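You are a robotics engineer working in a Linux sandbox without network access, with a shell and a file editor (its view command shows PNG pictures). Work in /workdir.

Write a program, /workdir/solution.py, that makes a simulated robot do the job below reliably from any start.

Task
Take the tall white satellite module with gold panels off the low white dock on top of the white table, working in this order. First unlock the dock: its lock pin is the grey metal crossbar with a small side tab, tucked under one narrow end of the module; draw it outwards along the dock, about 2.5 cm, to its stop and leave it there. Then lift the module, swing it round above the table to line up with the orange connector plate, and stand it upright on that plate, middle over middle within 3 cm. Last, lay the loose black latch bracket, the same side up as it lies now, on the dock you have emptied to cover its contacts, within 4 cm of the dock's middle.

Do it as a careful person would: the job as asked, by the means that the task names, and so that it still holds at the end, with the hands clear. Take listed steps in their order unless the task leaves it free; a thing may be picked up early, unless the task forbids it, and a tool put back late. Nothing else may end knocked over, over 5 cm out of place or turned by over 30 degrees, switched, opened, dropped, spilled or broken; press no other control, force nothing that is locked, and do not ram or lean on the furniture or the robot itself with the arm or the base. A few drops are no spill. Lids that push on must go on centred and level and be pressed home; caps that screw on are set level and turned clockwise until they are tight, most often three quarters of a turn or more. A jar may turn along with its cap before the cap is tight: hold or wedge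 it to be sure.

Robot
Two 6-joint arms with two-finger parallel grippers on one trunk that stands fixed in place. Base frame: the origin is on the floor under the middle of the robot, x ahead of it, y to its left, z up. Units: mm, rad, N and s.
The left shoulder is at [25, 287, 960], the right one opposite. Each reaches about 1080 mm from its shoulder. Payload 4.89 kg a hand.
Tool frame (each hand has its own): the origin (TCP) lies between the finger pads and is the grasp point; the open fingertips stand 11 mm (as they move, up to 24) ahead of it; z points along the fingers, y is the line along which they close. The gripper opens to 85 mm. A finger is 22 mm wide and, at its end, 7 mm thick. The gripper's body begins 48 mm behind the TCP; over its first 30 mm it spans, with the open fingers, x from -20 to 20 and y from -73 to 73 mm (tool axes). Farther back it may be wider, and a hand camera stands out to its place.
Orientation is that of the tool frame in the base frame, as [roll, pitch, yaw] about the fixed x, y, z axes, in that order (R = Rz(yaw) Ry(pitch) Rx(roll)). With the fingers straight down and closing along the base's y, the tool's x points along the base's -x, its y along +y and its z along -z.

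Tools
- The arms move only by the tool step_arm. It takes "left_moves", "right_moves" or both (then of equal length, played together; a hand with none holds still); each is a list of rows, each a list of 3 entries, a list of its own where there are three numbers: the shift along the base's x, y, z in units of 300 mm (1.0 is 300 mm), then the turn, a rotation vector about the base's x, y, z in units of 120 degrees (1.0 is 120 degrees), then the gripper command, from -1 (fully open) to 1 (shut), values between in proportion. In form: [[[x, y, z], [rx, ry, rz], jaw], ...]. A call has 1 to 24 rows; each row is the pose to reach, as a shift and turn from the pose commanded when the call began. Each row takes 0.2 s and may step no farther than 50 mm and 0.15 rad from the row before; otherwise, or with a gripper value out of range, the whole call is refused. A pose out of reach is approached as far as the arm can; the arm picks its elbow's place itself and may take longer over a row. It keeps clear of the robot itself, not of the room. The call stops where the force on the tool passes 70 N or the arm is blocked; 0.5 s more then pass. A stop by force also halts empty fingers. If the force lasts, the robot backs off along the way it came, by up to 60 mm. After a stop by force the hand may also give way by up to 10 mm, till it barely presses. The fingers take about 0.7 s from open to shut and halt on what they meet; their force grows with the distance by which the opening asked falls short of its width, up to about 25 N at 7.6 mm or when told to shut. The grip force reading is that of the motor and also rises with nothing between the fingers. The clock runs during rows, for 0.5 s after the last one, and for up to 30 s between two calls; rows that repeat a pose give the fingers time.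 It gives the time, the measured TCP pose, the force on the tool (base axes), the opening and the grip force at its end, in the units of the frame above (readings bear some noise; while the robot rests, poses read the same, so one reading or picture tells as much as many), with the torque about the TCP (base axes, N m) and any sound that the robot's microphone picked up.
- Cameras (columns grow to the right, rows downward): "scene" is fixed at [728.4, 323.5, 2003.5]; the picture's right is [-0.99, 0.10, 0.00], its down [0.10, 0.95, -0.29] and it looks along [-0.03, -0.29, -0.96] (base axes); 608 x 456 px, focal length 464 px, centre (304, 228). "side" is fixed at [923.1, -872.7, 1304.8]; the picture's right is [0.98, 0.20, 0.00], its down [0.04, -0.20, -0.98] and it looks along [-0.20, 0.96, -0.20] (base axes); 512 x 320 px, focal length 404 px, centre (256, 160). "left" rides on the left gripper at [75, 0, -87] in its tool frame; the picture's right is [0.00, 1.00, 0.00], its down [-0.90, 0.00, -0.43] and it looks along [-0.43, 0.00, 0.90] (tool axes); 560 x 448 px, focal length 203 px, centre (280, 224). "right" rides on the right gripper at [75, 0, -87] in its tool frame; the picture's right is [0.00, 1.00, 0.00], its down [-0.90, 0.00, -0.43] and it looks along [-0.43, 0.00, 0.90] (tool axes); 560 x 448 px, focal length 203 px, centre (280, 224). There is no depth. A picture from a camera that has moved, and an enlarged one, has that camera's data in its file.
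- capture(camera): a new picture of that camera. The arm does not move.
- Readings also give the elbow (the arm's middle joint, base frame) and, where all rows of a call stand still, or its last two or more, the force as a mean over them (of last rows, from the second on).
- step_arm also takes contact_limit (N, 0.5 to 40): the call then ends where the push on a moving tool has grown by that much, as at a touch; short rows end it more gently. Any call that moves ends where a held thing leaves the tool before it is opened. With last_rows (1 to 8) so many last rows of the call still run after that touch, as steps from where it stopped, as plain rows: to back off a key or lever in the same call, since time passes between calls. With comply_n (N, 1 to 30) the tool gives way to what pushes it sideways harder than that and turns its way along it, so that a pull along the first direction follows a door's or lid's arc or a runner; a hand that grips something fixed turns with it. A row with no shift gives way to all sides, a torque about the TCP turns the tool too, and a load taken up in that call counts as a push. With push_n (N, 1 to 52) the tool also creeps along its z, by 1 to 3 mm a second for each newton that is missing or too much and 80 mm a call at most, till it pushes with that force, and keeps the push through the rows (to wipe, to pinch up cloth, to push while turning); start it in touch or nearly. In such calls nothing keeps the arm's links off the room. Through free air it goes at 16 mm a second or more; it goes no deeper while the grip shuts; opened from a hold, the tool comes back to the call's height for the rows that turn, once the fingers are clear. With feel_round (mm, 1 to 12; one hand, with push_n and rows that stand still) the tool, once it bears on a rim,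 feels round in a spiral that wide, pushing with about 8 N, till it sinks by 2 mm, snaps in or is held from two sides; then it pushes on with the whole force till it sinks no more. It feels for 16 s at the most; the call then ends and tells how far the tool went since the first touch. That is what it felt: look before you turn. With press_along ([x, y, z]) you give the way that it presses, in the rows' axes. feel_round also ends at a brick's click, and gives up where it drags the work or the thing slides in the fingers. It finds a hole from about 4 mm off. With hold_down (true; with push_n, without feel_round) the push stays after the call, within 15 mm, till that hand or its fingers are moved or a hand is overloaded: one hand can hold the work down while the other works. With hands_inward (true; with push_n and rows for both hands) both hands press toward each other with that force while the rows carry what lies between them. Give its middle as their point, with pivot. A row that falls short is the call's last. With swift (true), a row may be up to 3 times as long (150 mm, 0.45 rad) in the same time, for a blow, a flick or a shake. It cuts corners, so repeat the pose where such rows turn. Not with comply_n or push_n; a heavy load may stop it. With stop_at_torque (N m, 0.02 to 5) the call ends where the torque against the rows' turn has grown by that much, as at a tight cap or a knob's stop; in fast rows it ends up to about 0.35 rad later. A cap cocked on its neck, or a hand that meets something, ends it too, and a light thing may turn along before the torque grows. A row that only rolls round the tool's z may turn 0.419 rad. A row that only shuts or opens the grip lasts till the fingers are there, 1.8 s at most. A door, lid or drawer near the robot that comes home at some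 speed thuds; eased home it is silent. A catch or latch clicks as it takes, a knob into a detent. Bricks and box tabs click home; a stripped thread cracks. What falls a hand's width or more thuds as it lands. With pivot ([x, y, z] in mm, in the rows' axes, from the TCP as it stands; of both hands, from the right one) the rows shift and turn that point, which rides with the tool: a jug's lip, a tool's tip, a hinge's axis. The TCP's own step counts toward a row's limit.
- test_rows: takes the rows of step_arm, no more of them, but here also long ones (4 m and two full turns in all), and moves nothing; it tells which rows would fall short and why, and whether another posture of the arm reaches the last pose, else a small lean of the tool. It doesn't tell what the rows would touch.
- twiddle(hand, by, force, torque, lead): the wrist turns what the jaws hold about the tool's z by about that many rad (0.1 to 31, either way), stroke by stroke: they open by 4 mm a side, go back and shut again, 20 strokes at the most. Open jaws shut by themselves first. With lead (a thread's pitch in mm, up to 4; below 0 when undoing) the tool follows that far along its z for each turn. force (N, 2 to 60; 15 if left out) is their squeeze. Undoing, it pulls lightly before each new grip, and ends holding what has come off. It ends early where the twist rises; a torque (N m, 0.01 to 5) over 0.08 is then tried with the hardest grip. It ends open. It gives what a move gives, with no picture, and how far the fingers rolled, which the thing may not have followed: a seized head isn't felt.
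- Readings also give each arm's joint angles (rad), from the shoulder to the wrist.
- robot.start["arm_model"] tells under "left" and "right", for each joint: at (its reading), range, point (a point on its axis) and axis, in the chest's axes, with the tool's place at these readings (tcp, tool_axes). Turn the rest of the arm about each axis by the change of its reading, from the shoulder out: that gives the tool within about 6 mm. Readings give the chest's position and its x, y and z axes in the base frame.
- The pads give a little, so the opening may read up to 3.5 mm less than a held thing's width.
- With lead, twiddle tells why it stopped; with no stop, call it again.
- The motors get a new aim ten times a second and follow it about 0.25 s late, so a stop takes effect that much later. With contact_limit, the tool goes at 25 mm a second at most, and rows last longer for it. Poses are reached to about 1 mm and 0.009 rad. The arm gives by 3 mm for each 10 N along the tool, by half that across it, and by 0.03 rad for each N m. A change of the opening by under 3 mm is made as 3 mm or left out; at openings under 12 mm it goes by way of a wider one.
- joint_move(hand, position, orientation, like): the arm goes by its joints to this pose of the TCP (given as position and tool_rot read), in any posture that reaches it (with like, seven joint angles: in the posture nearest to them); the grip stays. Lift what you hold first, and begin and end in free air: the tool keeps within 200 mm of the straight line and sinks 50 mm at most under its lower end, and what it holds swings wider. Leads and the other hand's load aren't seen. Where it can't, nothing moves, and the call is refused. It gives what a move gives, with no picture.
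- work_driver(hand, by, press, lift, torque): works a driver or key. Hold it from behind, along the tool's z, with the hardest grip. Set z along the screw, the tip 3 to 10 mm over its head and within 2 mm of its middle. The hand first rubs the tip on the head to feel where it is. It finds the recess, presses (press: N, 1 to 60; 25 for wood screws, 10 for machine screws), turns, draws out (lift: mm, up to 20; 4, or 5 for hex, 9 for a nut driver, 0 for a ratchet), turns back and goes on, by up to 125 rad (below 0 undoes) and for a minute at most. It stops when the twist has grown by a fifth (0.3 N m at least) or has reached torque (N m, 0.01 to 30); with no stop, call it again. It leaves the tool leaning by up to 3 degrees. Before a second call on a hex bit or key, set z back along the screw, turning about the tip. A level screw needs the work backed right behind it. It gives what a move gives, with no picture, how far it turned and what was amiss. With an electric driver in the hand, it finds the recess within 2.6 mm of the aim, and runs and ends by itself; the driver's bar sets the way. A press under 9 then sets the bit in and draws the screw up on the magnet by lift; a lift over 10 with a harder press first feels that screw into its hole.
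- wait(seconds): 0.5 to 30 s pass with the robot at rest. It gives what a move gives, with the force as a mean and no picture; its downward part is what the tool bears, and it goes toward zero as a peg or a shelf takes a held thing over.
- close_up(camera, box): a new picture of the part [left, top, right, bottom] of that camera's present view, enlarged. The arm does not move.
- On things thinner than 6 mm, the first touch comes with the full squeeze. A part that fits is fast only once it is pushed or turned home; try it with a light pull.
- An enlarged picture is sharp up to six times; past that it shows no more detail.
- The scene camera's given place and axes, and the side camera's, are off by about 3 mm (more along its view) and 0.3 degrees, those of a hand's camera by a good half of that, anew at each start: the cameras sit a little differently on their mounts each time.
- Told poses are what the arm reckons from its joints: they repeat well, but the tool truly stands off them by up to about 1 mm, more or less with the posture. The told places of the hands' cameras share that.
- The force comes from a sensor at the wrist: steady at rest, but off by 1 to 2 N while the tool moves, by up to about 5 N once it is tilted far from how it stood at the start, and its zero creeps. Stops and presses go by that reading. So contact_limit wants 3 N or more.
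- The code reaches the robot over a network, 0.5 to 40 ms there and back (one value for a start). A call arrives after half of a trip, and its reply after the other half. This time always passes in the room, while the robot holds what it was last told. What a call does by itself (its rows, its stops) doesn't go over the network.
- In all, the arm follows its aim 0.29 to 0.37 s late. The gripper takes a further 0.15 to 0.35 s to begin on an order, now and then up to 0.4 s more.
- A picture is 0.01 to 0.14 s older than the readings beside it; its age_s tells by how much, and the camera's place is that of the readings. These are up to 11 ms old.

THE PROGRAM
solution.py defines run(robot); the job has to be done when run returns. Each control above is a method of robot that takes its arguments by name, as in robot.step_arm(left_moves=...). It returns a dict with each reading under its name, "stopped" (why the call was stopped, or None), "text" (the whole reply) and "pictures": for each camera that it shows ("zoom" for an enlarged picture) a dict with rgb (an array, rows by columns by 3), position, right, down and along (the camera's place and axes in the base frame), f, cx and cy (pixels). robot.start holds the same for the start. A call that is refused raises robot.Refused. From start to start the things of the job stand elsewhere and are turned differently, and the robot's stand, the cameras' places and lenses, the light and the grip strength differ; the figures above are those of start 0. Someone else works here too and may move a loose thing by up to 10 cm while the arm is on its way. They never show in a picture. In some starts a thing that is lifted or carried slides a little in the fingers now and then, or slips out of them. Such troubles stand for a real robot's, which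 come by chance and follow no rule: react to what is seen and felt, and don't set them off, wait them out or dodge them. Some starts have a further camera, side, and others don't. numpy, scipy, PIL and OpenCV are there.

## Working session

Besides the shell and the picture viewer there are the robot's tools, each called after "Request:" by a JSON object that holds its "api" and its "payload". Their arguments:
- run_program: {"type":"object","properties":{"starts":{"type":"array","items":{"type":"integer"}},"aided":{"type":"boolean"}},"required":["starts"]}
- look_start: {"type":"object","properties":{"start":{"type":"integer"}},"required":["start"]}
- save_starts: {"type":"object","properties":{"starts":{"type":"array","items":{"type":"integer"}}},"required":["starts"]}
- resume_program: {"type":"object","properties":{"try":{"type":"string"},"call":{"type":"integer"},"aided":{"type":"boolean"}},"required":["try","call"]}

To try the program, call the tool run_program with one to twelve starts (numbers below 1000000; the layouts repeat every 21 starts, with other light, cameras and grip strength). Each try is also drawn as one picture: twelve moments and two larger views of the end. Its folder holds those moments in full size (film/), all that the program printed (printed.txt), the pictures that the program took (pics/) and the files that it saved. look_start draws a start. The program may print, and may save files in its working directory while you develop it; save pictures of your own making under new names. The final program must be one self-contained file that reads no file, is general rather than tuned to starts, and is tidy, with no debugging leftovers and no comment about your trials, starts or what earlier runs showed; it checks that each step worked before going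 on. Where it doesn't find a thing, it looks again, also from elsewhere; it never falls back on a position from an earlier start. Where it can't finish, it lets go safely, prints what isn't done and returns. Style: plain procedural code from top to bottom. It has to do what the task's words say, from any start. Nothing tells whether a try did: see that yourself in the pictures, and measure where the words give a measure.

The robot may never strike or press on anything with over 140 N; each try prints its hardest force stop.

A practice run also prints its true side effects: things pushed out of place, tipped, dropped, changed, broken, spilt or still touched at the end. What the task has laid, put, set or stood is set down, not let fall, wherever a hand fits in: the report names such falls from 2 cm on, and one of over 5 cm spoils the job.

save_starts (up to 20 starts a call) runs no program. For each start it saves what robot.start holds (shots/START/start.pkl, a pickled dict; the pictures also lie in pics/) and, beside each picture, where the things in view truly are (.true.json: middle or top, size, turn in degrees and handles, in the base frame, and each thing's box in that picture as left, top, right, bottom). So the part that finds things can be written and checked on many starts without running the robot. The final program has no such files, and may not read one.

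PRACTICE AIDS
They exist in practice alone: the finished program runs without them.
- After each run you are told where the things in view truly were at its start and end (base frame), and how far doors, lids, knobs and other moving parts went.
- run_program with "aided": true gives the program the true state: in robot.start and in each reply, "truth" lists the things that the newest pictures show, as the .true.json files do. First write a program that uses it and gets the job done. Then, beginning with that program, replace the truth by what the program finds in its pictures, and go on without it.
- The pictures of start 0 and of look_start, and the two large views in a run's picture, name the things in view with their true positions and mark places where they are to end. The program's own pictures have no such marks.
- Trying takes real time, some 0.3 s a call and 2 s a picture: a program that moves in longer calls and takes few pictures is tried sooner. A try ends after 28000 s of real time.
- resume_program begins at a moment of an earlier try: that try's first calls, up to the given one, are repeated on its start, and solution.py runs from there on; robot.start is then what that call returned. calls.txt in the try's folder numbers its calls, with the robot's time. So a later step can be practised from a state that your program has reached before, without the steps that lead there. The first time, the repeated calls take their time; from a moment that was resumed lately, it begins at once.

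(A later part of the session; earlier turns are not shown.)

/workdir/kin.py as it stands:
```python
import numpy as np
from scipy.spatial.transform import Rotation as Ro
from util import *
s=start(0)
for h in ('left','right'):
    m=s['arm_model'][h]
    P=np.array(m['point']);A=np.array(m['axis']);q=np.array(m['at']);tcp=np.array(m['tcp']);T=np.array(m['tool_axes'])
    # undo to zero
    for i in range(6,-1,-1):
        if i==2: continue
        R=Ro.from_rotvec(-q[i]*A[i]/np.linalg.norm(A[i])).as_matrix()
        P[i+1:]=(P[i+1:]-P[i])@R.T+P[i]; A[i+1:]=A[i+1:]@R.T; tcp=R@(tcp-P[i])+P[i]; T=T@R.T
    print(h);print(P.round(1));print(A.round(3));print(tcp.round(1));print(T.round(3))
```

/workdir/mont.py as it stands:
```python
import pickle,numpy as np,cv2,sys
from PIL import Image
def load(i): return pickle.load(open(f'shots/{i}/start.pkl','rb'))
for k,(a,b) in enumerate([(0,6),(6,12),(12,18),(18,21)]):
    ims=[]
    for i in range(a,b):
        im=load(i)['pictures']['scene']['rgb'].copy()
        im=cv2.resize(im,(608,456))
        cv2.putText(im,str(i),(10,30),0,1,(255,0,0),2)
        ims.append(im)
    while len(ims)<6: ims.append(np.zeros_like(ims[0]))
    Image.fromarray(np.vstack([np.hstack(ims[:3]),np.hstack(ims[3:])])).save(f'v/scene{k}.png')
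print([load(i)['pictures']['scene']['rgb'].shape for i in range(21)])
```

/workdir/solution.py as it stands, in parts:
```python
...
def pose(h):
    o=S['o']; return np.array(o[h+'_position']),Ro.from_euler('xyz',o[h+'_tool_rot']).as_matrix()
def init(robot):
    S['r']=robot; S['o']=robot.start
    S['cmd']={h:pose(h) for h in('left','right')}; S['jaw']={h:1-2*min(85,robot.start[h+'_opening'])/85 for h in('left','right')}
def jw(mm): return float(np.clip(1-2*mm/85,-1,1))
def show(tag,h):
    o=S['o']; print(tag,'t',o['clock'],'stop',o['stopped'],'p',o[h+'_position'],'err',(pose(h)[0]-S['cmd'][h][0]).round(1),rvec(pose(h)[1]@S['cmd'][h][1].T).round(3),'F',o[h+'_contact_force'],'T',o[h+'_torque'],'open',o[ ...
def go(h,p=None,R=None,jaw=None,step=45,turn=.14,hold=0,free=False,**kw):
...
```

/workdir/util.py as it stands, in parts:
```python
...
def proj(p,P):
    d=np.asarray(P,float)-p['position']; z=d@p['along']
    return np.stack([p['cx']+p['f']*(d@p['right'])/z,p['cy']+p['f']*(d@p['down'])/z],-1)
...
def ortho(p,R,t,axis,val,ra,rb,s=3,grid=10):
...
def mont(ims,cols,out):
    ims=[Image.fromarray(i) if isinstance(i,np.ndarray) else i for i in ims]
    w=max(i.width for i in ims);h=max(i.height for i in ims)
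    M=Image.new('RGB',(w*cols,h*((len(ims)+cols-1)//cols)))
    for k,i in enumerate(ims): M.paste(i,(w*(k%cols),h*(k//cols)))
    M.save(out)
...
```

```bash
cd /workdir; mkdir -p old src; mv e[1-9].py kin.py mont.py reach.py old/; cat > src/a_motion.py <<'EOF'
"""Unlock the dock, stand the module on the orange plate, lay the bracket on the dock.

Units are mm, degrees and N. A pose is a 4 x 4 matrix in the base frame. A thing's own frame has
its origin in the middle of its underside, x along its length and z up. The module's x points to
the lock pin's end, and the long hinge bar by which it is carried is on its -y side.
"""
from itertools import product
from types import SimpleNamespace

import cv2
import numpy as np
from scipy import ndimage
from scipy.spatial.transform import Rotation

X, Y, Z = np.eye(3)
HANDS = ('left', 'right')
OTHER = {'left': 'right', 'right': 'left'}


class Trouble(Exception):
    """A step did not work."""


# ---------------------------------------------------------------- poses

def shift(x=0.0, y=0.0, z=0.0):
    pose = np.eye(4)
    pose[:3, 3] = x, y, z
    return pose


def turn(axis, degrees):
    pose = np.eye(4)
    pose[:3, :3] = Rotation.from_rotvec(axis * np.radians(degrees)).as_matrix()
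    return pose


def level(x, y, z, yaw):
    return shift(x, y, z) @ turn(Z, yaw)


def pointing(place, z, x):
    """The pose at this place whose z axis is z and whose x axis is nearest to x."""
    z = unit(z)
    x = unit(x - z * (z @ x))
    pose = shift(*place)
    pose[:3, :3] = np.column_stack([x, np.cross(z, x), z])
    return pose


def unit(v):
    return v / np.linalg.norm(v, axis=-1, keepdims=True)


def dot(a, b):
    return np.sum(a * b, axis=-1)


def inverse(pose):
    return np.linalg.inv(pose)


def apply(pose, points):
    return np.asarray(points, float) @ np.swapaxes(pose[..., :3, :3], -1, -2) + pose[..., None, :3, 3]


def spot(pose, x=0.0, y=0.0, z=0.0):
    return pose[..., :3, :] @ np.array([x, y, z, 1.0])


def yaw_of(pose):
    return np.degrees(np.arctan2(pose[1, 0], pose[0, 0]))


def tilt_of(pose):
    return np.degrees(np.arccos(np.clip(pose[2, 2], -1, 1)))


def wrap(degrees):
    return (degrees + 180) % 360 - 180


def gap(a, b):
    """Shift and rotation vector (rad) that lead from pose a to pose b."""
    return b[:3, 3] - a[:3, 3], Rotation.from_matrix(b[:3, :3] @ a[:3, :3].T).as_rotvec()


def blend(a, b, part):
    move, spin = gap(a, b)
    pose = shift(*(a[:3, 3] + part * move))
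    pose[:3, :3] = Rotation.from_rotvec(part * spin).as_matrix() @ a[:3, :3]
    return pose


# ---------------------------------------------------------------- the arms

ARM_BASE = np.array([60.0, -420.0, 960.0])      # the right arm's; the left arm is its mirror image
MIRROR = {'left': np.array([1, -1, 1]), 'right': np.array([1, 1, 1])}
UPPER_ARM, FOREARM, SIDE_STEP, WRIST, HAND = 425.0, 392.0, 134.0, 100.0, 242.0
JOINT_RANGE = np.array([[-2.8, 2.8], [-1.5, 1.85], [0.22, 2.7], [-1.05, 4.6], [0.3, 2.84], [-2.98, 2.98]])

# Balls that wrap an arm: upper arm, forearm, wrist, then the hand (place in the tool frame, radius).
HAND_BALLS = np.array([[0, 0, -170, 46], [0, 0, -115, 44], [75, 0, -87, 30], [-55, 0, -100, 24],
                       [0, 38, -62, 34], [0, -38, -62, 34], [0, 50, -25, 22], [0, -50, -25, 22],
                       [0, 44, 5, 15], [0, -44, 5, 15], [0, 0, 10, 16]], float)
RADII = np.concatenate([[60] * 5, [62, 50, 46, 46, 46, 50], [52, 52], HAND_BALLS[:, 3]])
LINKS, FINGERS = 13, 7                          # how many balls wrap the links and the fingers


def joints(hand, poses):
    """Joint angles (rad) for tool poses, elbow up; nan where the arm cannot take the pose."""
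    place, x, z = (poses[..., :3, k] * MIRROR[hand] for k in (3, 0, 2))
    wrist = place - HAND * z - ARM_BASE
    with np.errstate(invalid='ignore', divide='ignore'):
        q1 = np.arctan2(wrist[..., 1], wrist[..., 0]) - np.arcsin(SIDE_STEP / np.hypot(wrist[..., 0], wrist[..., 1]))
        out = np.stack([np.cos(q1), np.sin(q1), 0 * q1], -1)
        side = np.cross(Z, out)
        link = unit(np.cross(z, side))
        far, high = dot(wrist - WRIST * link, out), (wrist - WRIST * link)[..., 2]
        q3 = np.arccos((far ** 2 + high ** 2 - UPPER_ARM ** 2 - FOREARM ** 2) / (2 * UPPER_ARM * FOREARM))
        q2 = np.arctan2(far, high) - np.arctan2(FOREARM * np.sin(q3), UPPER_ARM + FOREARM * np.cos(q3))
        q4 = (q2 + q3 - np.arctan2(-link[..., 2], dot(link, out)) + 1.3) % (2 * np.pi) - 1.3
        q = np.stack([q1, q2, q3, q4, np.arccos(dot(z, side)), np.arctan2(dot(np.cross(x, link), z), -dot(link, x))], -1)
        fine = np.all((q > JOINT_RANGE[:, 0]) & (q < JOINT_RANGE[:, 1]), -1)
    return np.where(fine[..., None], q, np.nan)


def reaches(hand, poses):
    return np.isfinite(joints(hand, poses)[..., 0])


def posture(hand, q):
    """Tool poses, and the middles of the balls that wrap the arm, for joint angles."""
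    q1, q2, q3, q4, q5, q6 = np.moveaxis(np.asarray(q)[..., None], -2, 0)
    out = np.cos(q1) * X + np.sin(q1) * Y
    side = np.cross(Z, out)
    elbow = ARM_BASE + UPPER_ARM * (np.sin(q2) * out + np.cos(q2) * Z)
    end = elbow + FOREARM * (np.sin(q2 + q3) * out + np.cos(q2 + q3) * Z)
    link = np.cos(q2 + q3 - q4) * out - np.sin(q2 + q3 - q4) * Z
    wrist = end + SIDE_STEP * side + WRIST * link
    z = np.cos(q5) * side + np.sin(q5) * np.cross(side, link)
    x = np.cross(link, z) * np.sin(q6) - link * np.cos(q6)
    balls = [ARM_BASE + (elbow - ARM_BASE) * k + 138 * side for k in np.linspace(0.2, 1, 5)]
    balls += [elbow + (end - elbow) * k + 7 * side for k in np.linspace(0, 1, 6)]
    balls += [end + SIDE_STEP * side, wrist]
    place, x, z = (wrist + HAND * z) * MIRROR[hand], x * MIRROR[hand], z * MIRROR[hand]
    poses = np.zeros(place.shape[:-1] + (4, 4))
    poses[..., :3, :] = np.stack([x, np.cross(z, x), z, place], -1)
    poses[..., 3, 3] = 1
    return poses, np.concatenate([np.stack(balls, -2) * MIRROR[hand], apply(poses, HAND_BALLS[:, :3])], -2)


def tool(job, hand):
    pose = shift(*job.reading[hand + '_position'])
    pose[:3, :3] = Rotation.from_euler('xyz', job.reading[hand + '_tool_rot']).as_matrix()
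    return pose


def angles(job, hand):
    return np.delete(job.reading[hand + '_joint angles'], 2)


def opening(job, hand):
    return job.reading[hand + '_opening']


def force(job, hand):
    return np.array(job.reading[hand + '_contact_force'])


# ---------------------------------------------------------------- keeping clear

TABLE = 920.0
SIZE = {'module': (252, 112, 250), 'dock': (250, 150, 76), 'plate': (208, 133, 45), 'bracket': (148, 111, 21)}
CHEST = (shift(20, 0, 0), (300, 1100, 900))


def box_distance(points, pose, size):
    beyond = np.abs(apply(inverse(pose), points) - [0, 0, size[2] / 2]) - np.array(size) / 2
    return np.linalg.norm(np.maximum(beyond, 0), axis=-1) + np.minimum(beyond.max(-1), 0)


def room(job, hand, q, working=False, skip=(), other=None):
    """Clearance of the arm at joint angles q. At work, the fingers may touch and the hand may go low."""
    balls = posture(hand, q)[1]
    other = posture(OTHER[hand], angles(job, OTHER[hand]) if other is None else other)[1]
    clear = np.linalg.norm(balls[..., None, :] - other, axis=-1) - RADII - 15
    clear = np.minimum(clear.min(-1), box_distance(balls, *CHEST))
    own = np.linalg.norm(balls[..., LINKS + 1:, None, :] - balls[..., None, :11, :], axis=-1) - RADII[:11]
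    clear[..., LINKS + 1:] = np.minimum(clear[..., LINKS + 1:], own.min(-1))
    clear[..., 2:] = np.minimum(clear[..., 2:], balls[..., 2:, 2] - TABLE - (0 if working else 45))
    for name, pose in job.things.items():
        if name not in skip:
            clear = np.minimum(clear, box_distance(balls, pose, SIZE[name]))
    clear = (clear - RADII)[..., :-FINGERS if working else None]
    return np.nan_to_num(clear.min(-1), nan=-1e3)


def joint_line(a, b):
    count = 2 + int(np.abs(b - a) @ [30, 28, 20, 12, 9, 7] * 0.6)
    return np.linspace(a, b, count)


def route(job, hand, goal):
    """Joint angles along a free way to the goal's joint angles, by a point in between if need be."""
    start = angles(job, hand)
    need = min(25, *(room(job, hand, np.array([start, goal])) - 3))
    spread = np.random.default_rng(0).normal(size=(600, 6)) * [0.45, 0.4, 0.4, 0.5, 0.4, 0.4]
    share = np.linspace(0, 1, 5)[np.arange(600) % 5, None]
    vias = np.clip(start + share * (goal - start) + spread * np.linspace(0, 1.5, 600)[:, None], *JOINT_RANGE.T)
    vias = vias[room(job, hand, vias) > need]
    length = np.linalg.norm(vias - start, axis=1) + np.linalg.norm(vias - goal, axis=1)
    for via in [start, *vias[np.argsort(length)]]:
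        way = np.vstack([joint_line(start, via), joint_line(via, goal)])
        if room(job, hand, way).min() > need:
            return way
    return None


# ---------------------------------------------------------------- moving

def send(job, hand, poses, **options):
    """One step_arm call through these tool poses. False if it was stopped."""
    here = tool(job, hand)
    steps = [gap(here, pose) for pose in poses]
    jaw = float(np.clip(1 - job.jaw[hand] / 42.5, -1, 1))
    rows = [[(move / 300).tolist(), (spin / np.radians(120)).tolist(), jaw] for move, spin in steps]
    job.reading = job.robot.step_arm(**{hand + '_moves': rows}, **options)
    return not job.reading['stopped']


def follow(job, hand, way, pace=42.0, **options):
    """Moves the tool along a list of poses by at most pace mm a row. False if it was stopped."""
    way = [tool(job, hand), *way]
    spans = [max(np.linalg.norm(move), 320 * np.linalg.norm(spin), 1e-6) for move, spin in map(gap, way, way[1:])]
    marks = np.concatenate([[0], np.cumsum(spans)])
    calls = int(marks[-1] // (20 * pace)) + 1
    for begin in np.arange(calls) * marks[-1] / calls:
        count = int(marks[-1] / calls // pace) + 1
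        strides = np.ones(1) if count == 1 else np.concatenate([[0.5], np.ones(count - 1), [0.5]])
        stops = np.interp(begin + np.cumsum(strides) / strides.sum() * marks[-1] / calls, marks, np.arange(len(way)))
        index = np.minimum(stops.astype(int), len(way) - 2)
        poses = [blend(way[k], way[k + 1], stop - k) for k, stop in zip(index, stops)]
        if not send(job, hand, poses, **options) or np.linalg.norm(gap(tool(job, hand), poses[-1])[0]) > 15:
            return False
    return True


def set_jaw(job, hand, width):
    job.jaw[hand] = width
    send(job, hand, [tool(job, hand)])


def parked(hand):
    return pointing(np.array([290.0, -500, 1270]) * MIRROR[hand], -Z, -X)


def travel(job, hand, goal):
    """Takes the empty hand to a tool pose by a free way."""
    q = joints(hand, goal)
    if np.abs(q - angles(job, hand)).max() < 0.005:
        return
    way = route(job, hand, q)
    if way is None and not np.allclose(goal, parked(hand)):
        park(job, OTHER[hand])
        park(job, hand)
        way = route(job, hand, q)
    if way is None or not follow(job, hand, posture(hand, way)[0], contact_limit=None):
        raise Trouble(f'the {hand} arm found no free way')


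def park(job, hand):
    travel(job, hand, parked(hand))


# ---------------------------------------------------------------- pictures

def camera_pose(picture):
    return pointing(picture['position'], np.array(picture['along'], float), np.array(picture['right'], float))


def project(picture, points):
    seen = apply(inverse(picture['pose']), points)
    return picture['f'] * seen[..., :2] / np.maximum(seen[..., 2:], 1) + [picture['cx'] - 0.5, picture['cy'] - 0.5]


def lens(job, camera):
    """The camera's data as it stands now."""
    first = job.lenses[camera]
    return dict(first, pose=tool(job, camera) @ first['pose']) if camera in HANDS else first


def snap(job, camera, points=None):
    """A new picture, enlarged on these points if they are given."""
    view = lens(job, camera)
    full = np.array([view['cx'], view['cy']]) * 2
    if points is None:
        picture = job.robot.capture(camera=camera)['pictures'][camera]
    else:
        pixels = project(view, points)
        size = full * np.clip(np.max(np.ptp(pixels, axis=0) / full), 1 / 6, 1)
        corner = np.clip((pixels.min(0) + pixels.max(0) - size) / 2, 0, full - size)
        box = [int(side) for side in (*corner, *(corner + size))]
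        picture = job.robot.close_up(camera=camera, box=box)['pictures']['zoom']
    return dict(picture, pose=camera_pose(picture), camera=camera)


def corners(pose, size, margin=0.0):
    signs = np.array(list(product((-1, 1), repeat=3)))
    return apply(pose, signs * (np.array(size) / 2 + margin) + [0, 0, size[2] / 2])


def viewpoint(job, hand, target, towards, distance, leeway=50, hidden_by=('module',)):
    """Takes the hand's camera to where it sees the target from about this direction and distance."""
    mount = job.lenses[hand]['pose'][:3, 3]
    bearing, rise = np.degrees(np.arctan2(towards[1], towards[0])), np.degrees(np.arcsin(unit(towards)[2]))
    poses, costs = [], []
    for swing, lift, far, roll in product(range(-leeway, leeway + 1, 10), (-20, -10, 0, 10, 20), (1, 1.25, 1.6), (0, 90, 180, 270)):
        frame = shift(*target) @ turn(Z, bearing + swing) @ turn(Y, -90 - np.clip(rise + lift, 5, 88))
        poses.append(frame @ shift(0, 0, -far * distance) @ turn(Z, roll) @ shift(*-mount))
        costs.append(abs(swing) + 1.5 * abs(lift) + 60 * (far - 1))
    poses = np.array(poses)
    q = joints(hand, poses)
    sight = np.linspace(spot(poses, *mount), target, 14, axis=1)[:, :-2]
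    other = posture(OTHER[hand], angles(job, OTHER[hand]))[1]
    free = (np.linalg.norm(sight[:, :, None] - other, axis=-1) - RADII).min((1, 2)) > 40
    for name in hidden_by:
        if name in job.things:
            free &= box_distance(sight, job.things[name], SIZE[name]).min(1) > 40
    costs = costs + 4 * np.abs(q - angles(job, hand)).sum(1)
    usable = np.flatnonzero(free & (room(job, hand, q) > 35))
    for k in usable[np.argsort(costs[usable])][:8]:
        if route(job, hand, q[k]) is not None:
            travel(job, hand, poses[k])
            return True
    return False


def begin(robot):
    job = SimpleNamespace(robot=robot, reading=robot.start, things={}, lenses={}, jaw={hand: 85.0 for hand in HANDS})
    for camera in ('scene', *HANDS):
        picture = robot.start['pictures'][camera]
        carrier = tool(job, camera) if camera in HANDS else np.eye(4)
        job.lenses[camera] = dict(picture, pose=inverse(carrier) @ camera_pose(picture))
    return job
EOF
sed -i 's/posture(hand, way)\[0\], contact_limit=None)/posture(hand, way)[0])/' src/a_motion.py
cat > src/x_views.py <<'EOF'

NAMES={'module':'satellite module','dock':'corner dock','plate':'spare connector plate','bracket':'small latch bracket'}
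def truths(o):
    T={t['name']:t for t in o['truth']}
    return {k:level(*T[n]['centre'][:2],T[n]['foot_top_z'][0],T[n]['yaw']) for k,n in NAMES.items() if n in T}
def run(robot):
    import pickle
    job=begin(robot); job.things=truths(robot.start)
    for h in HANDS: park(job,h)
    out=[('all',snap(job,'scene'))]
    for n in('module','plate','bracket'): out.append((n,snap(job,'scene',corners(job.things[n],SIZE[n],15))))
    for h in HANDS:
        for n,dirs in (('module',[(0,-1,.4),(0,-1,1.2),(1 if h=='right' else -1,-.8,.7)]),('plate',[(0,-1,.6),(0,-.2,1),(1,-.7,.7)]),('bracket',[(0,-.2,1),(.5,-1,1)])):
            T=job.things[n]
            for d in dirs:
                try:
                    ok=viewpoint(job,h,spot(T,0,0,SIZE[n][2]/2),job.things['module'][:3,:3]@np.array(d,float),400 if n=='module' else 300,hidden_by=() if n=='module' else ('module',))
                except Trouble as e:
                    print(h,n,d,e,job.reading['text'][-200:]); continue
                if ok: out.append((n,snap(job,h,corners(T,SIZE[n],15))))
                else: print('noview',h,n,d)
        park(job,h)
    print(job.reading['clock'])
    pickle.dump((job.things,out),open('views.pkl','wb'))
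EOF
cat src/a_motion.py src/x_views.py > solution.py
cat > t1.py <<'EOF'
import time
from solution import *
import util
s=util.start(0)
job=begin(SimpleNamespace(start=s))
for h in HANDS:
    q=angles(job,h); print(q,joints(h,tool(job,h)).round(3)); print((posture(h,q)[0]-tool(job,h)).round(2)[:3]); print(room(job,h,q),joints(h,parked(h)).round(2),room(job,h,joints(h,parked(h))))
    t=time.time(); print(len(route(job,h,joints(h,parked(h)))),time.time()-t); print(job.lenses[h]['pose'].round(3))
EOF
python3 t1.py; grep -i -E "fell|drop|fall" -r runs/*/printed.txt runs/*/*.txt | head
```

```text
[ 0.257 -0.117  1.393  1.276  1.571  0.257] [ 0.256 -0.116  1.393  1.277  1.57   0.257]
[[-0.    0.    0.   -0.44]
 [ 0.    0.    0.    0.  ]
 [-0.    0.   -0.    0.19]]
84.41888086562903 [-0.92 -0.59  1.63  1.04  1.57 -0.92] 70.81831905972399
42 0.05609488487243652
[[-1.00e-03 -9.02e-01 -4.32e-01  7.50e+01]
 [ 1.00e+00 -2.00e-03  0.00e+00 -2.92e-01]
 [-1.00e-03 -4.32e-01  9.02e-01 -8.83e+01]
 [ 0.00e+00  0.00e+00  0.00e+00  1.00e+00]]
[ 0.401 -0.155  1.243  1.087  1.571  0.4  ] [ 0.4   -0.156  1.242  1.088  1.569  0.399]
[[-0.    0.   -0.    0.  ]
 [ 0.    0.   -0.   -0.12]
 [ 0.   -0.   -0.   -0.51]]
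83.98098011581033 [-0.92 -0.59  1.63  1.04  1.57 -0.92] 70.81831905972399
45 0.03790545463562012
[[-2.0000e-03 -9.0200e-01 -4.3200e-01  7.4701e+01]
 [ 1.0000e+00 -2.0000e-03 -1.0000e-03 -2.4200e-01]
 [-0.0000e+00 -4.3200e-01  9.0200e-01 -8.7500e+01]
 [ 0.0000e+00  0.0000e+00  0.0000e+00  1.0000e+00]]
```

Request:
{"api": "run_program", "payload": {"starts": [0,5,11,14], "aided": true}}

```text
start 0: the program ran to its end; ended at 76 s after 42 calls; force stops 0; side effects: none; picture: runs/021_start0/film.png
truly, at the start (base frame, mm): corner dock lock pin middle [930.0, -175.0, 985.0], slid to 26.0 (shut 0.0, open 26.0); satellite module middle [963.0, -118.0, 1100.0], turned -107.0 degrees; spare connector plate middle [848.0, 316.0, 942.0], turned -91.0 degrees; small latch bracket middle [738.0, -164.0, 930.0], turned 56.0 degrees; corner dock middle [963.0, -118.0, 956.0], turned -107.0 degrees
truly, at the end (base frame, mm): corner dock lock pin middle [930.0, -175.0, 985.0], slid to 26.0 (shut 0.0, open 26.0); satellite module middle [963.0, -118.0, 1100.0], turned -107.0 degrees; spare connector plate middle [848.0, 316.0, 942.0], turned -91.0 degrees; small latch bracket middle [738.0, -164.0, 930.0], turned 56.0 degrees; corner dock middle [963.0, -118.0, 956.0], turned -107.0 degrees
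truly, parts that move: corner dock lock pin slides from 0 (shut) to 26 (open) mm: 26 at the start, 26 to 26 on the way, 26 at the end
75.5

start 5: the program ran to its end; ended at 76 s after 41 calls; force stops 0; side effects: none; picture: runs/021_start5/film.png
truly, at the start (base frame, mm): corner dock lock pin middle [832.0, 383.0, 985.0], slid to 26.0 (shut 0.0, open 26.0); satellite module middle [815.0, 447.0, 1100.0], turned -62.0 degrees; spare connector plate middle [474.0, 581.0, 942.0], turned -52.0 degrees; small latch bracket middle [717.0, 267.0, 930.0], turned 67.0 degrees; corner dock middle [815.0, 447.0, 956.0], turned -62.0 degrees
truly, at the end (base frame, mm): corner dock lock pin middle [832.0, 383.0, 985.0], slid to 26.0 (shut 0.0, open 26.0); satellite module middle [815.0, 447.0, 1100.0], turned -62.0 degrees; spare connector plate middle [474.0, 581.0, 942.0], turned -52.0 degrees; small latch bracket middle [717.0, 267.0, 930.0], turned 67.0 degrees; corner dock middle [815.0, 447.0, 956.0], turned -62.0 degrees
truly, parts that move: corner dock lock pin slides from 0 (shut) to 26 (open) mm: 26 at the start, 26 to 26 on the way, 26 at the end
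left plate (0, -1, 0.6) the left arm found no free way lbow: [-78.0, -230.1, 1314.1]
left joints allow a turn about the tool's z of: [2.967, -2.967]
chest position: [-0.1, -0.1, 960.1]
chest axes: [[1.0, 0.0, -0.0001], [0.0, 1.0, 0.0], [0.0001, 0.0, 1.0]]
75.8

start 11: the program ran to its end; ended at 75 s after 42 calls; force stops 0; side effects: none; picture: runs/021_start11/film.png
truly, at the start (base frame, mm): corner dock lock pin middle [733.0, 18.0, 985.0], slid to 26.0 (shut 0.0, open 26.0); satellite module middle [797.0, 35.0, 1100.0], turned -152.0 degrees; spare connector plate middle [903.0, 341.0, 942.0], turned -127.0 degrees; small latch bracket middle [559.0, 158.0, 930.0], turned 162.0 degrees; corner dock middle [797.0, 35.0, 956.0], turned -152.0 degrees; connector plate middle [597.0, -230.0, 942.0], turned -92.0 degrees
truly, at the end (base frame, mm): corner dock lock pin middle [733.0, 18.0, 985.0], slid to 26.0 (shut 0.0, open 26.0); satellite module middle [797.0, 35.0, 1100.0], turned -152.0 degrees; spare connector plate middle [903.0, 341.0, 942.0], turned -127.0 degrees; small latch bracket middle [559.0, 158.0, 930.0], turned 162.0 degrees; corner dock middle [797.0, 35.0, 956.0], turned -152.0 degrees
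truly, parts that move: corner dock lock pin slides from 0 (shut) to 26 (open) mm: 26 at the start, 26 to 26 on the way, 26 at the end; corner dock contact block slides from 0 (shut) to 3 (open) mm: 2 at the start, 2 to 2 on the way, 2 at the end
noview right plate (0, -1, 0.6)
noview right plate (0, -0.2, 1)
74.6

start 14: the program ran to its end; ended at 78 s after 45 calls; force stops 0; side effects: none; picture: runs/021_start14/film.png
truly, at the start (base frame, mm): corner dock lock pin middle [859.0, -600.0, 985.0], slid to 26.0 (shut 0.0, open 26.0); satellite module middle [892.0, -543.0, 1100.0], turned -107.0 degrees; spare connector plate middle [853.0, -1.0, 942.0], turned 137.0 degrees; small latch bracket middle [682.0, -434.0, 930.0], turned 136.0 degrees; corner dock middle [892.0, -543.0, 956.0], turned -107.0 degrees
truly, at the end (base frame, mm): corner dock lock pin middle [859.0, -600.0, 985.0], slid to 26.0 (shut 0.0, open 26.0); satellite module middle [892.0, -543.0, 1100.0], turned -107.0 degrees; spare connector plate middle [853.0, -1.0, 942.0], turned 137.0 degrees; small latch bracket middle [682.0, -434.0, 930.0], turned 136.0 degrees; corner dock middle [892.0, -543.0, 956.0], turned -107.0 degrees
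truly, parts that move: corner dock lock pin slides from 0 (shut) to 26 (open) mm: 26 at the start, 26 to 26 on the way, 26 at the end
78.0
```

```bash
cd /workdir; tail -22 runs/021_start5/calls.txt | cut -c1-200; cat > sv.py <<'EOF'
import sys,pickle,numpy as np,cv2
from util import mont
from PIL import Image
th,out=pickle.load(open(sys.argv[1]+'/views.pkl','rb'))
ims=[cv2.resize(p['rgb'],(300,235),interpolation=cv2.INTER_AREA) for n,p in out]
mont(ims,5,'v/a.png')
print([(i,n,p['camera']) for i,(n,p) in enumerate(out)])
EOF
python3 sv.py runs/021_start0
```

```text
20 28.8 s step_arm
21 28.9 s close_up
22 32.9 s step_arm
23 37.2 s step_arm
24 41.3 s step_arm
25 41.4 s close_up
26 45.1 s step_arm
27 45.1 s close_up
28 48.2 s step_arm
29 48.3 s close_up
30 52.0 s step_arm
31 52.0 s close_up
32 55.9 s step_arm
33 56.0 s close_up
34 60.2 s step_arm
35 60.3 s close_up
36 65.6 s step_arm
37 65.6 s close_up
38 69.1 s step_arm
39 69.2 s close_up
40 72.5 s step_arm
41 75.8 s step_arm
[(0, 'all', 'scene'), (1, 'module', 'scene'), (2, 'plate', 'scene'), (3, 'bracket', 'scene'), (4, 'module', 'left'), (5, 'module', 'left'), (6, 'module', 'left'), (7, 'plate', 'left'), (8, 'plate', 'left'), (9, 'plate', 'left'), (10, 'bracket', 'left'), (11, 'bracket', 'left'), (12, 'module', 'right'), (13, 'module', 'right'), (14, 'module', 'right'), (15, 'plate', 'right'), (16, 'plate', 'right'), (17, 'plate', 'right'), (18, 'bracket', 'right'), (19, 'bracket', 'right')]
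```

View /workdir/v/a.png

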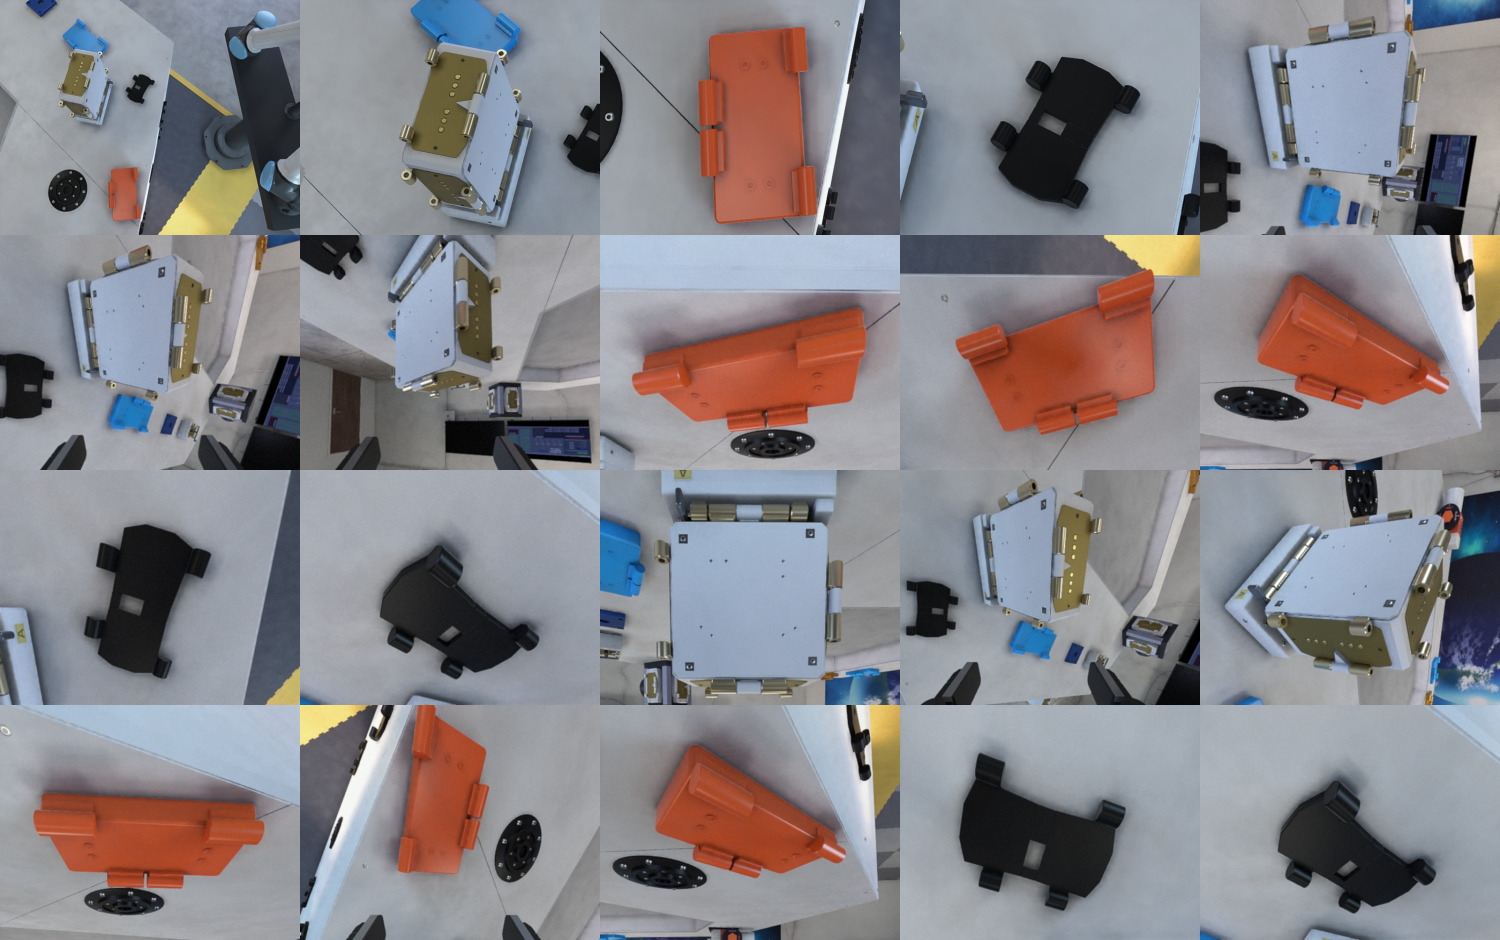

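```bash
cd /workdir; cat > o1.py <<'EOF'
import pickle,numpy as np
from util import *
th,out=pickle.load(open('runs/021_start0/views.pkl','rb'))
def P(i): return {k:(np.array(v,float) if isinstance(v,list) else v) for k,v in out[i][1].items()}
def O(i,n,ax,val,ra,rb,s=3): T=th[n]; return ortho(P(i),T[:3,:3],T[:3,3],ax,val,ra,rb,s)
mont([O(2,'plate',2,27,(-120,120),(-80,80)),O(8,'plate',2,34,(-120,120),(-80,80)),O(3,'bracket',2,8,(-120,120),(-80,80)),O(18,'bracket',2,8,(-120,120),(-80,80)),O(15,'plate',1,-52,(-120,120),(-40,80)),O(1,'module',2,230,(-120,120),(-80,80))],2,'v/a.png')
EOF
python3 o1.py
```

```text
(no output)
```

View /workdir/v/a.png

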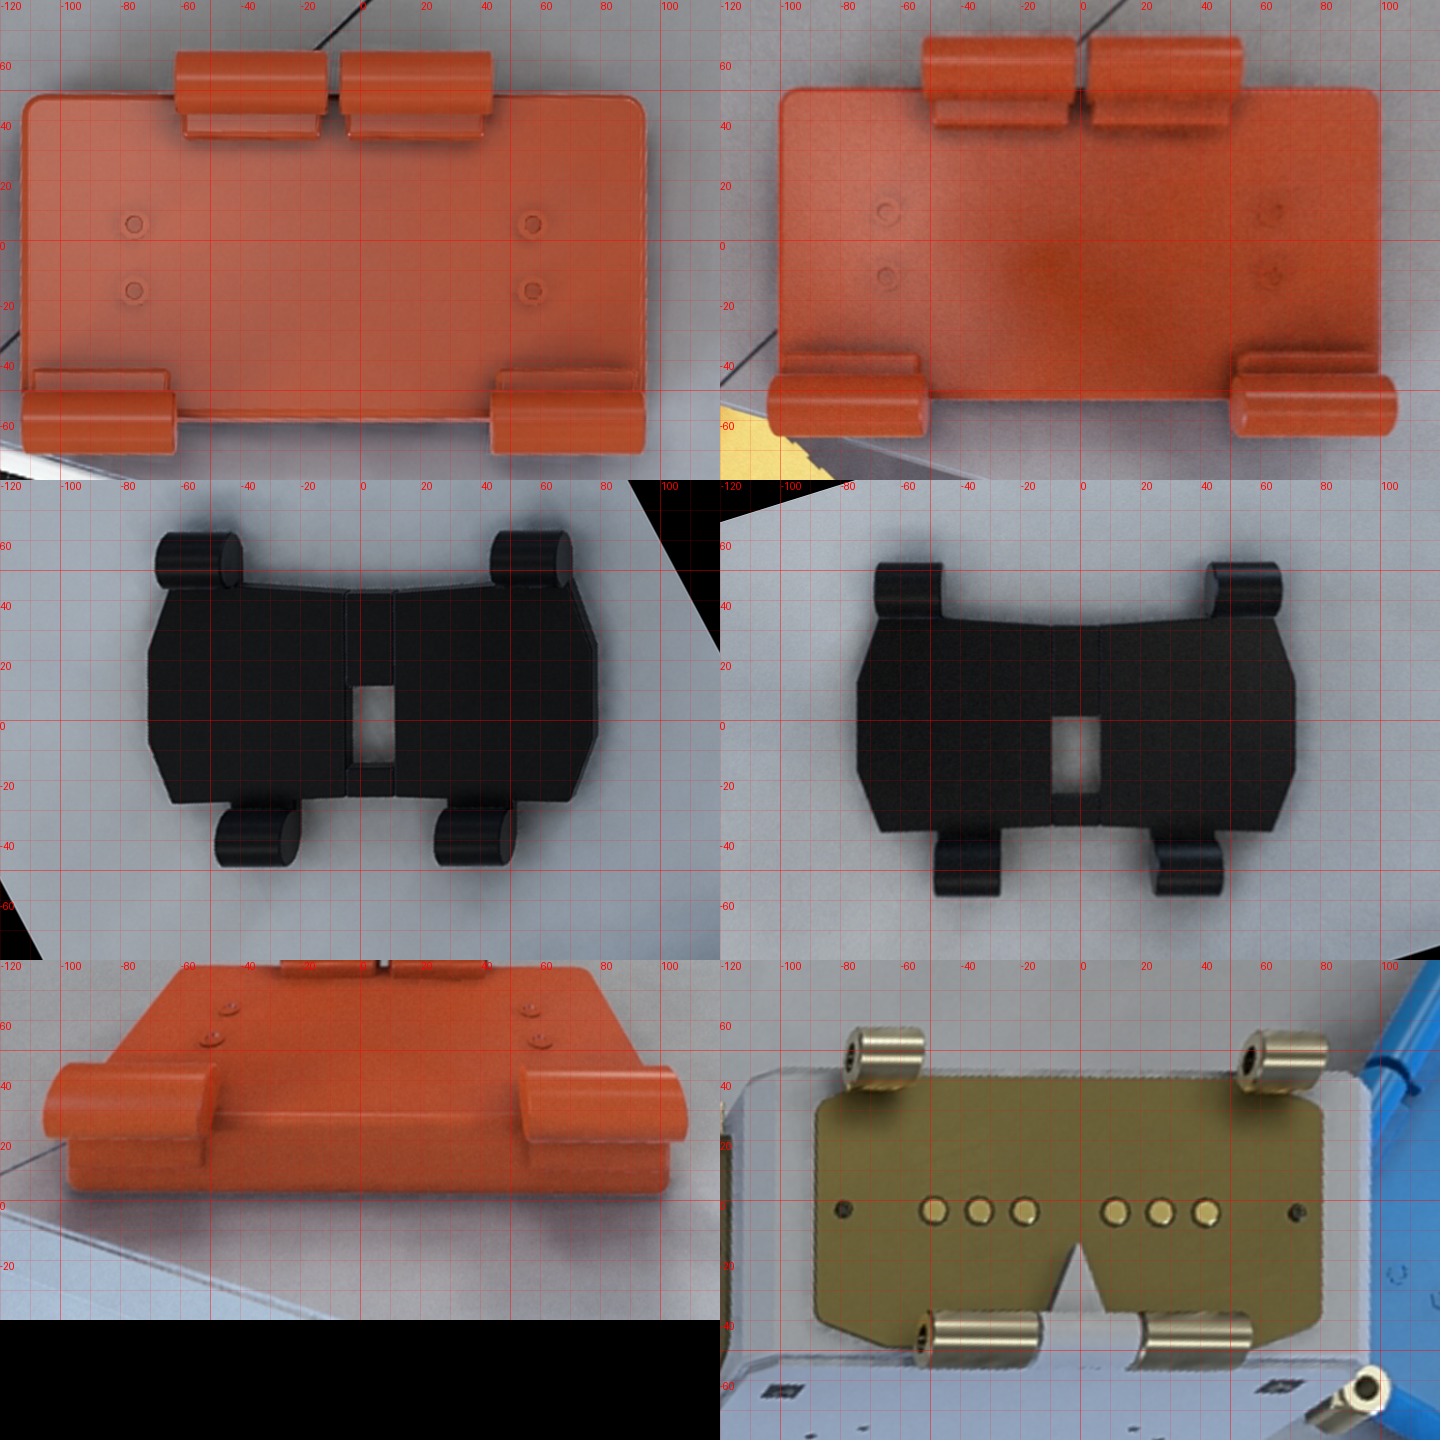

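```bash
cd /workdir; cat > o1.py <<'EOF'
import pickle,numpy as np
from util import *
th,out=pickle.load(open('runs/021_start0/views.pkl','rb'))
def P(i): return {k:(np.array(v,float) if isinstance(v,list) else v) for k,v in out[i][1].items()}
def O(i,n,ax,val,ra,rb,s=3): T=th[n]; return ortho(P(i),T[:3,:3],T[:3,3],ax,val,ra,rb,s)
a=O(12,'module',1,-48,(-135,135),(-40,260),3); b=O(14,'module',0,105,(-90,90),(-40,260),3)
M=Image.new('RGB',(a.width+b.width,a.height));M.paste(a,(0,0));M.paste(b,(a.width,0));M.save('v/a.png')
EOF
python3 o1.py
```

```text
(no output)
```

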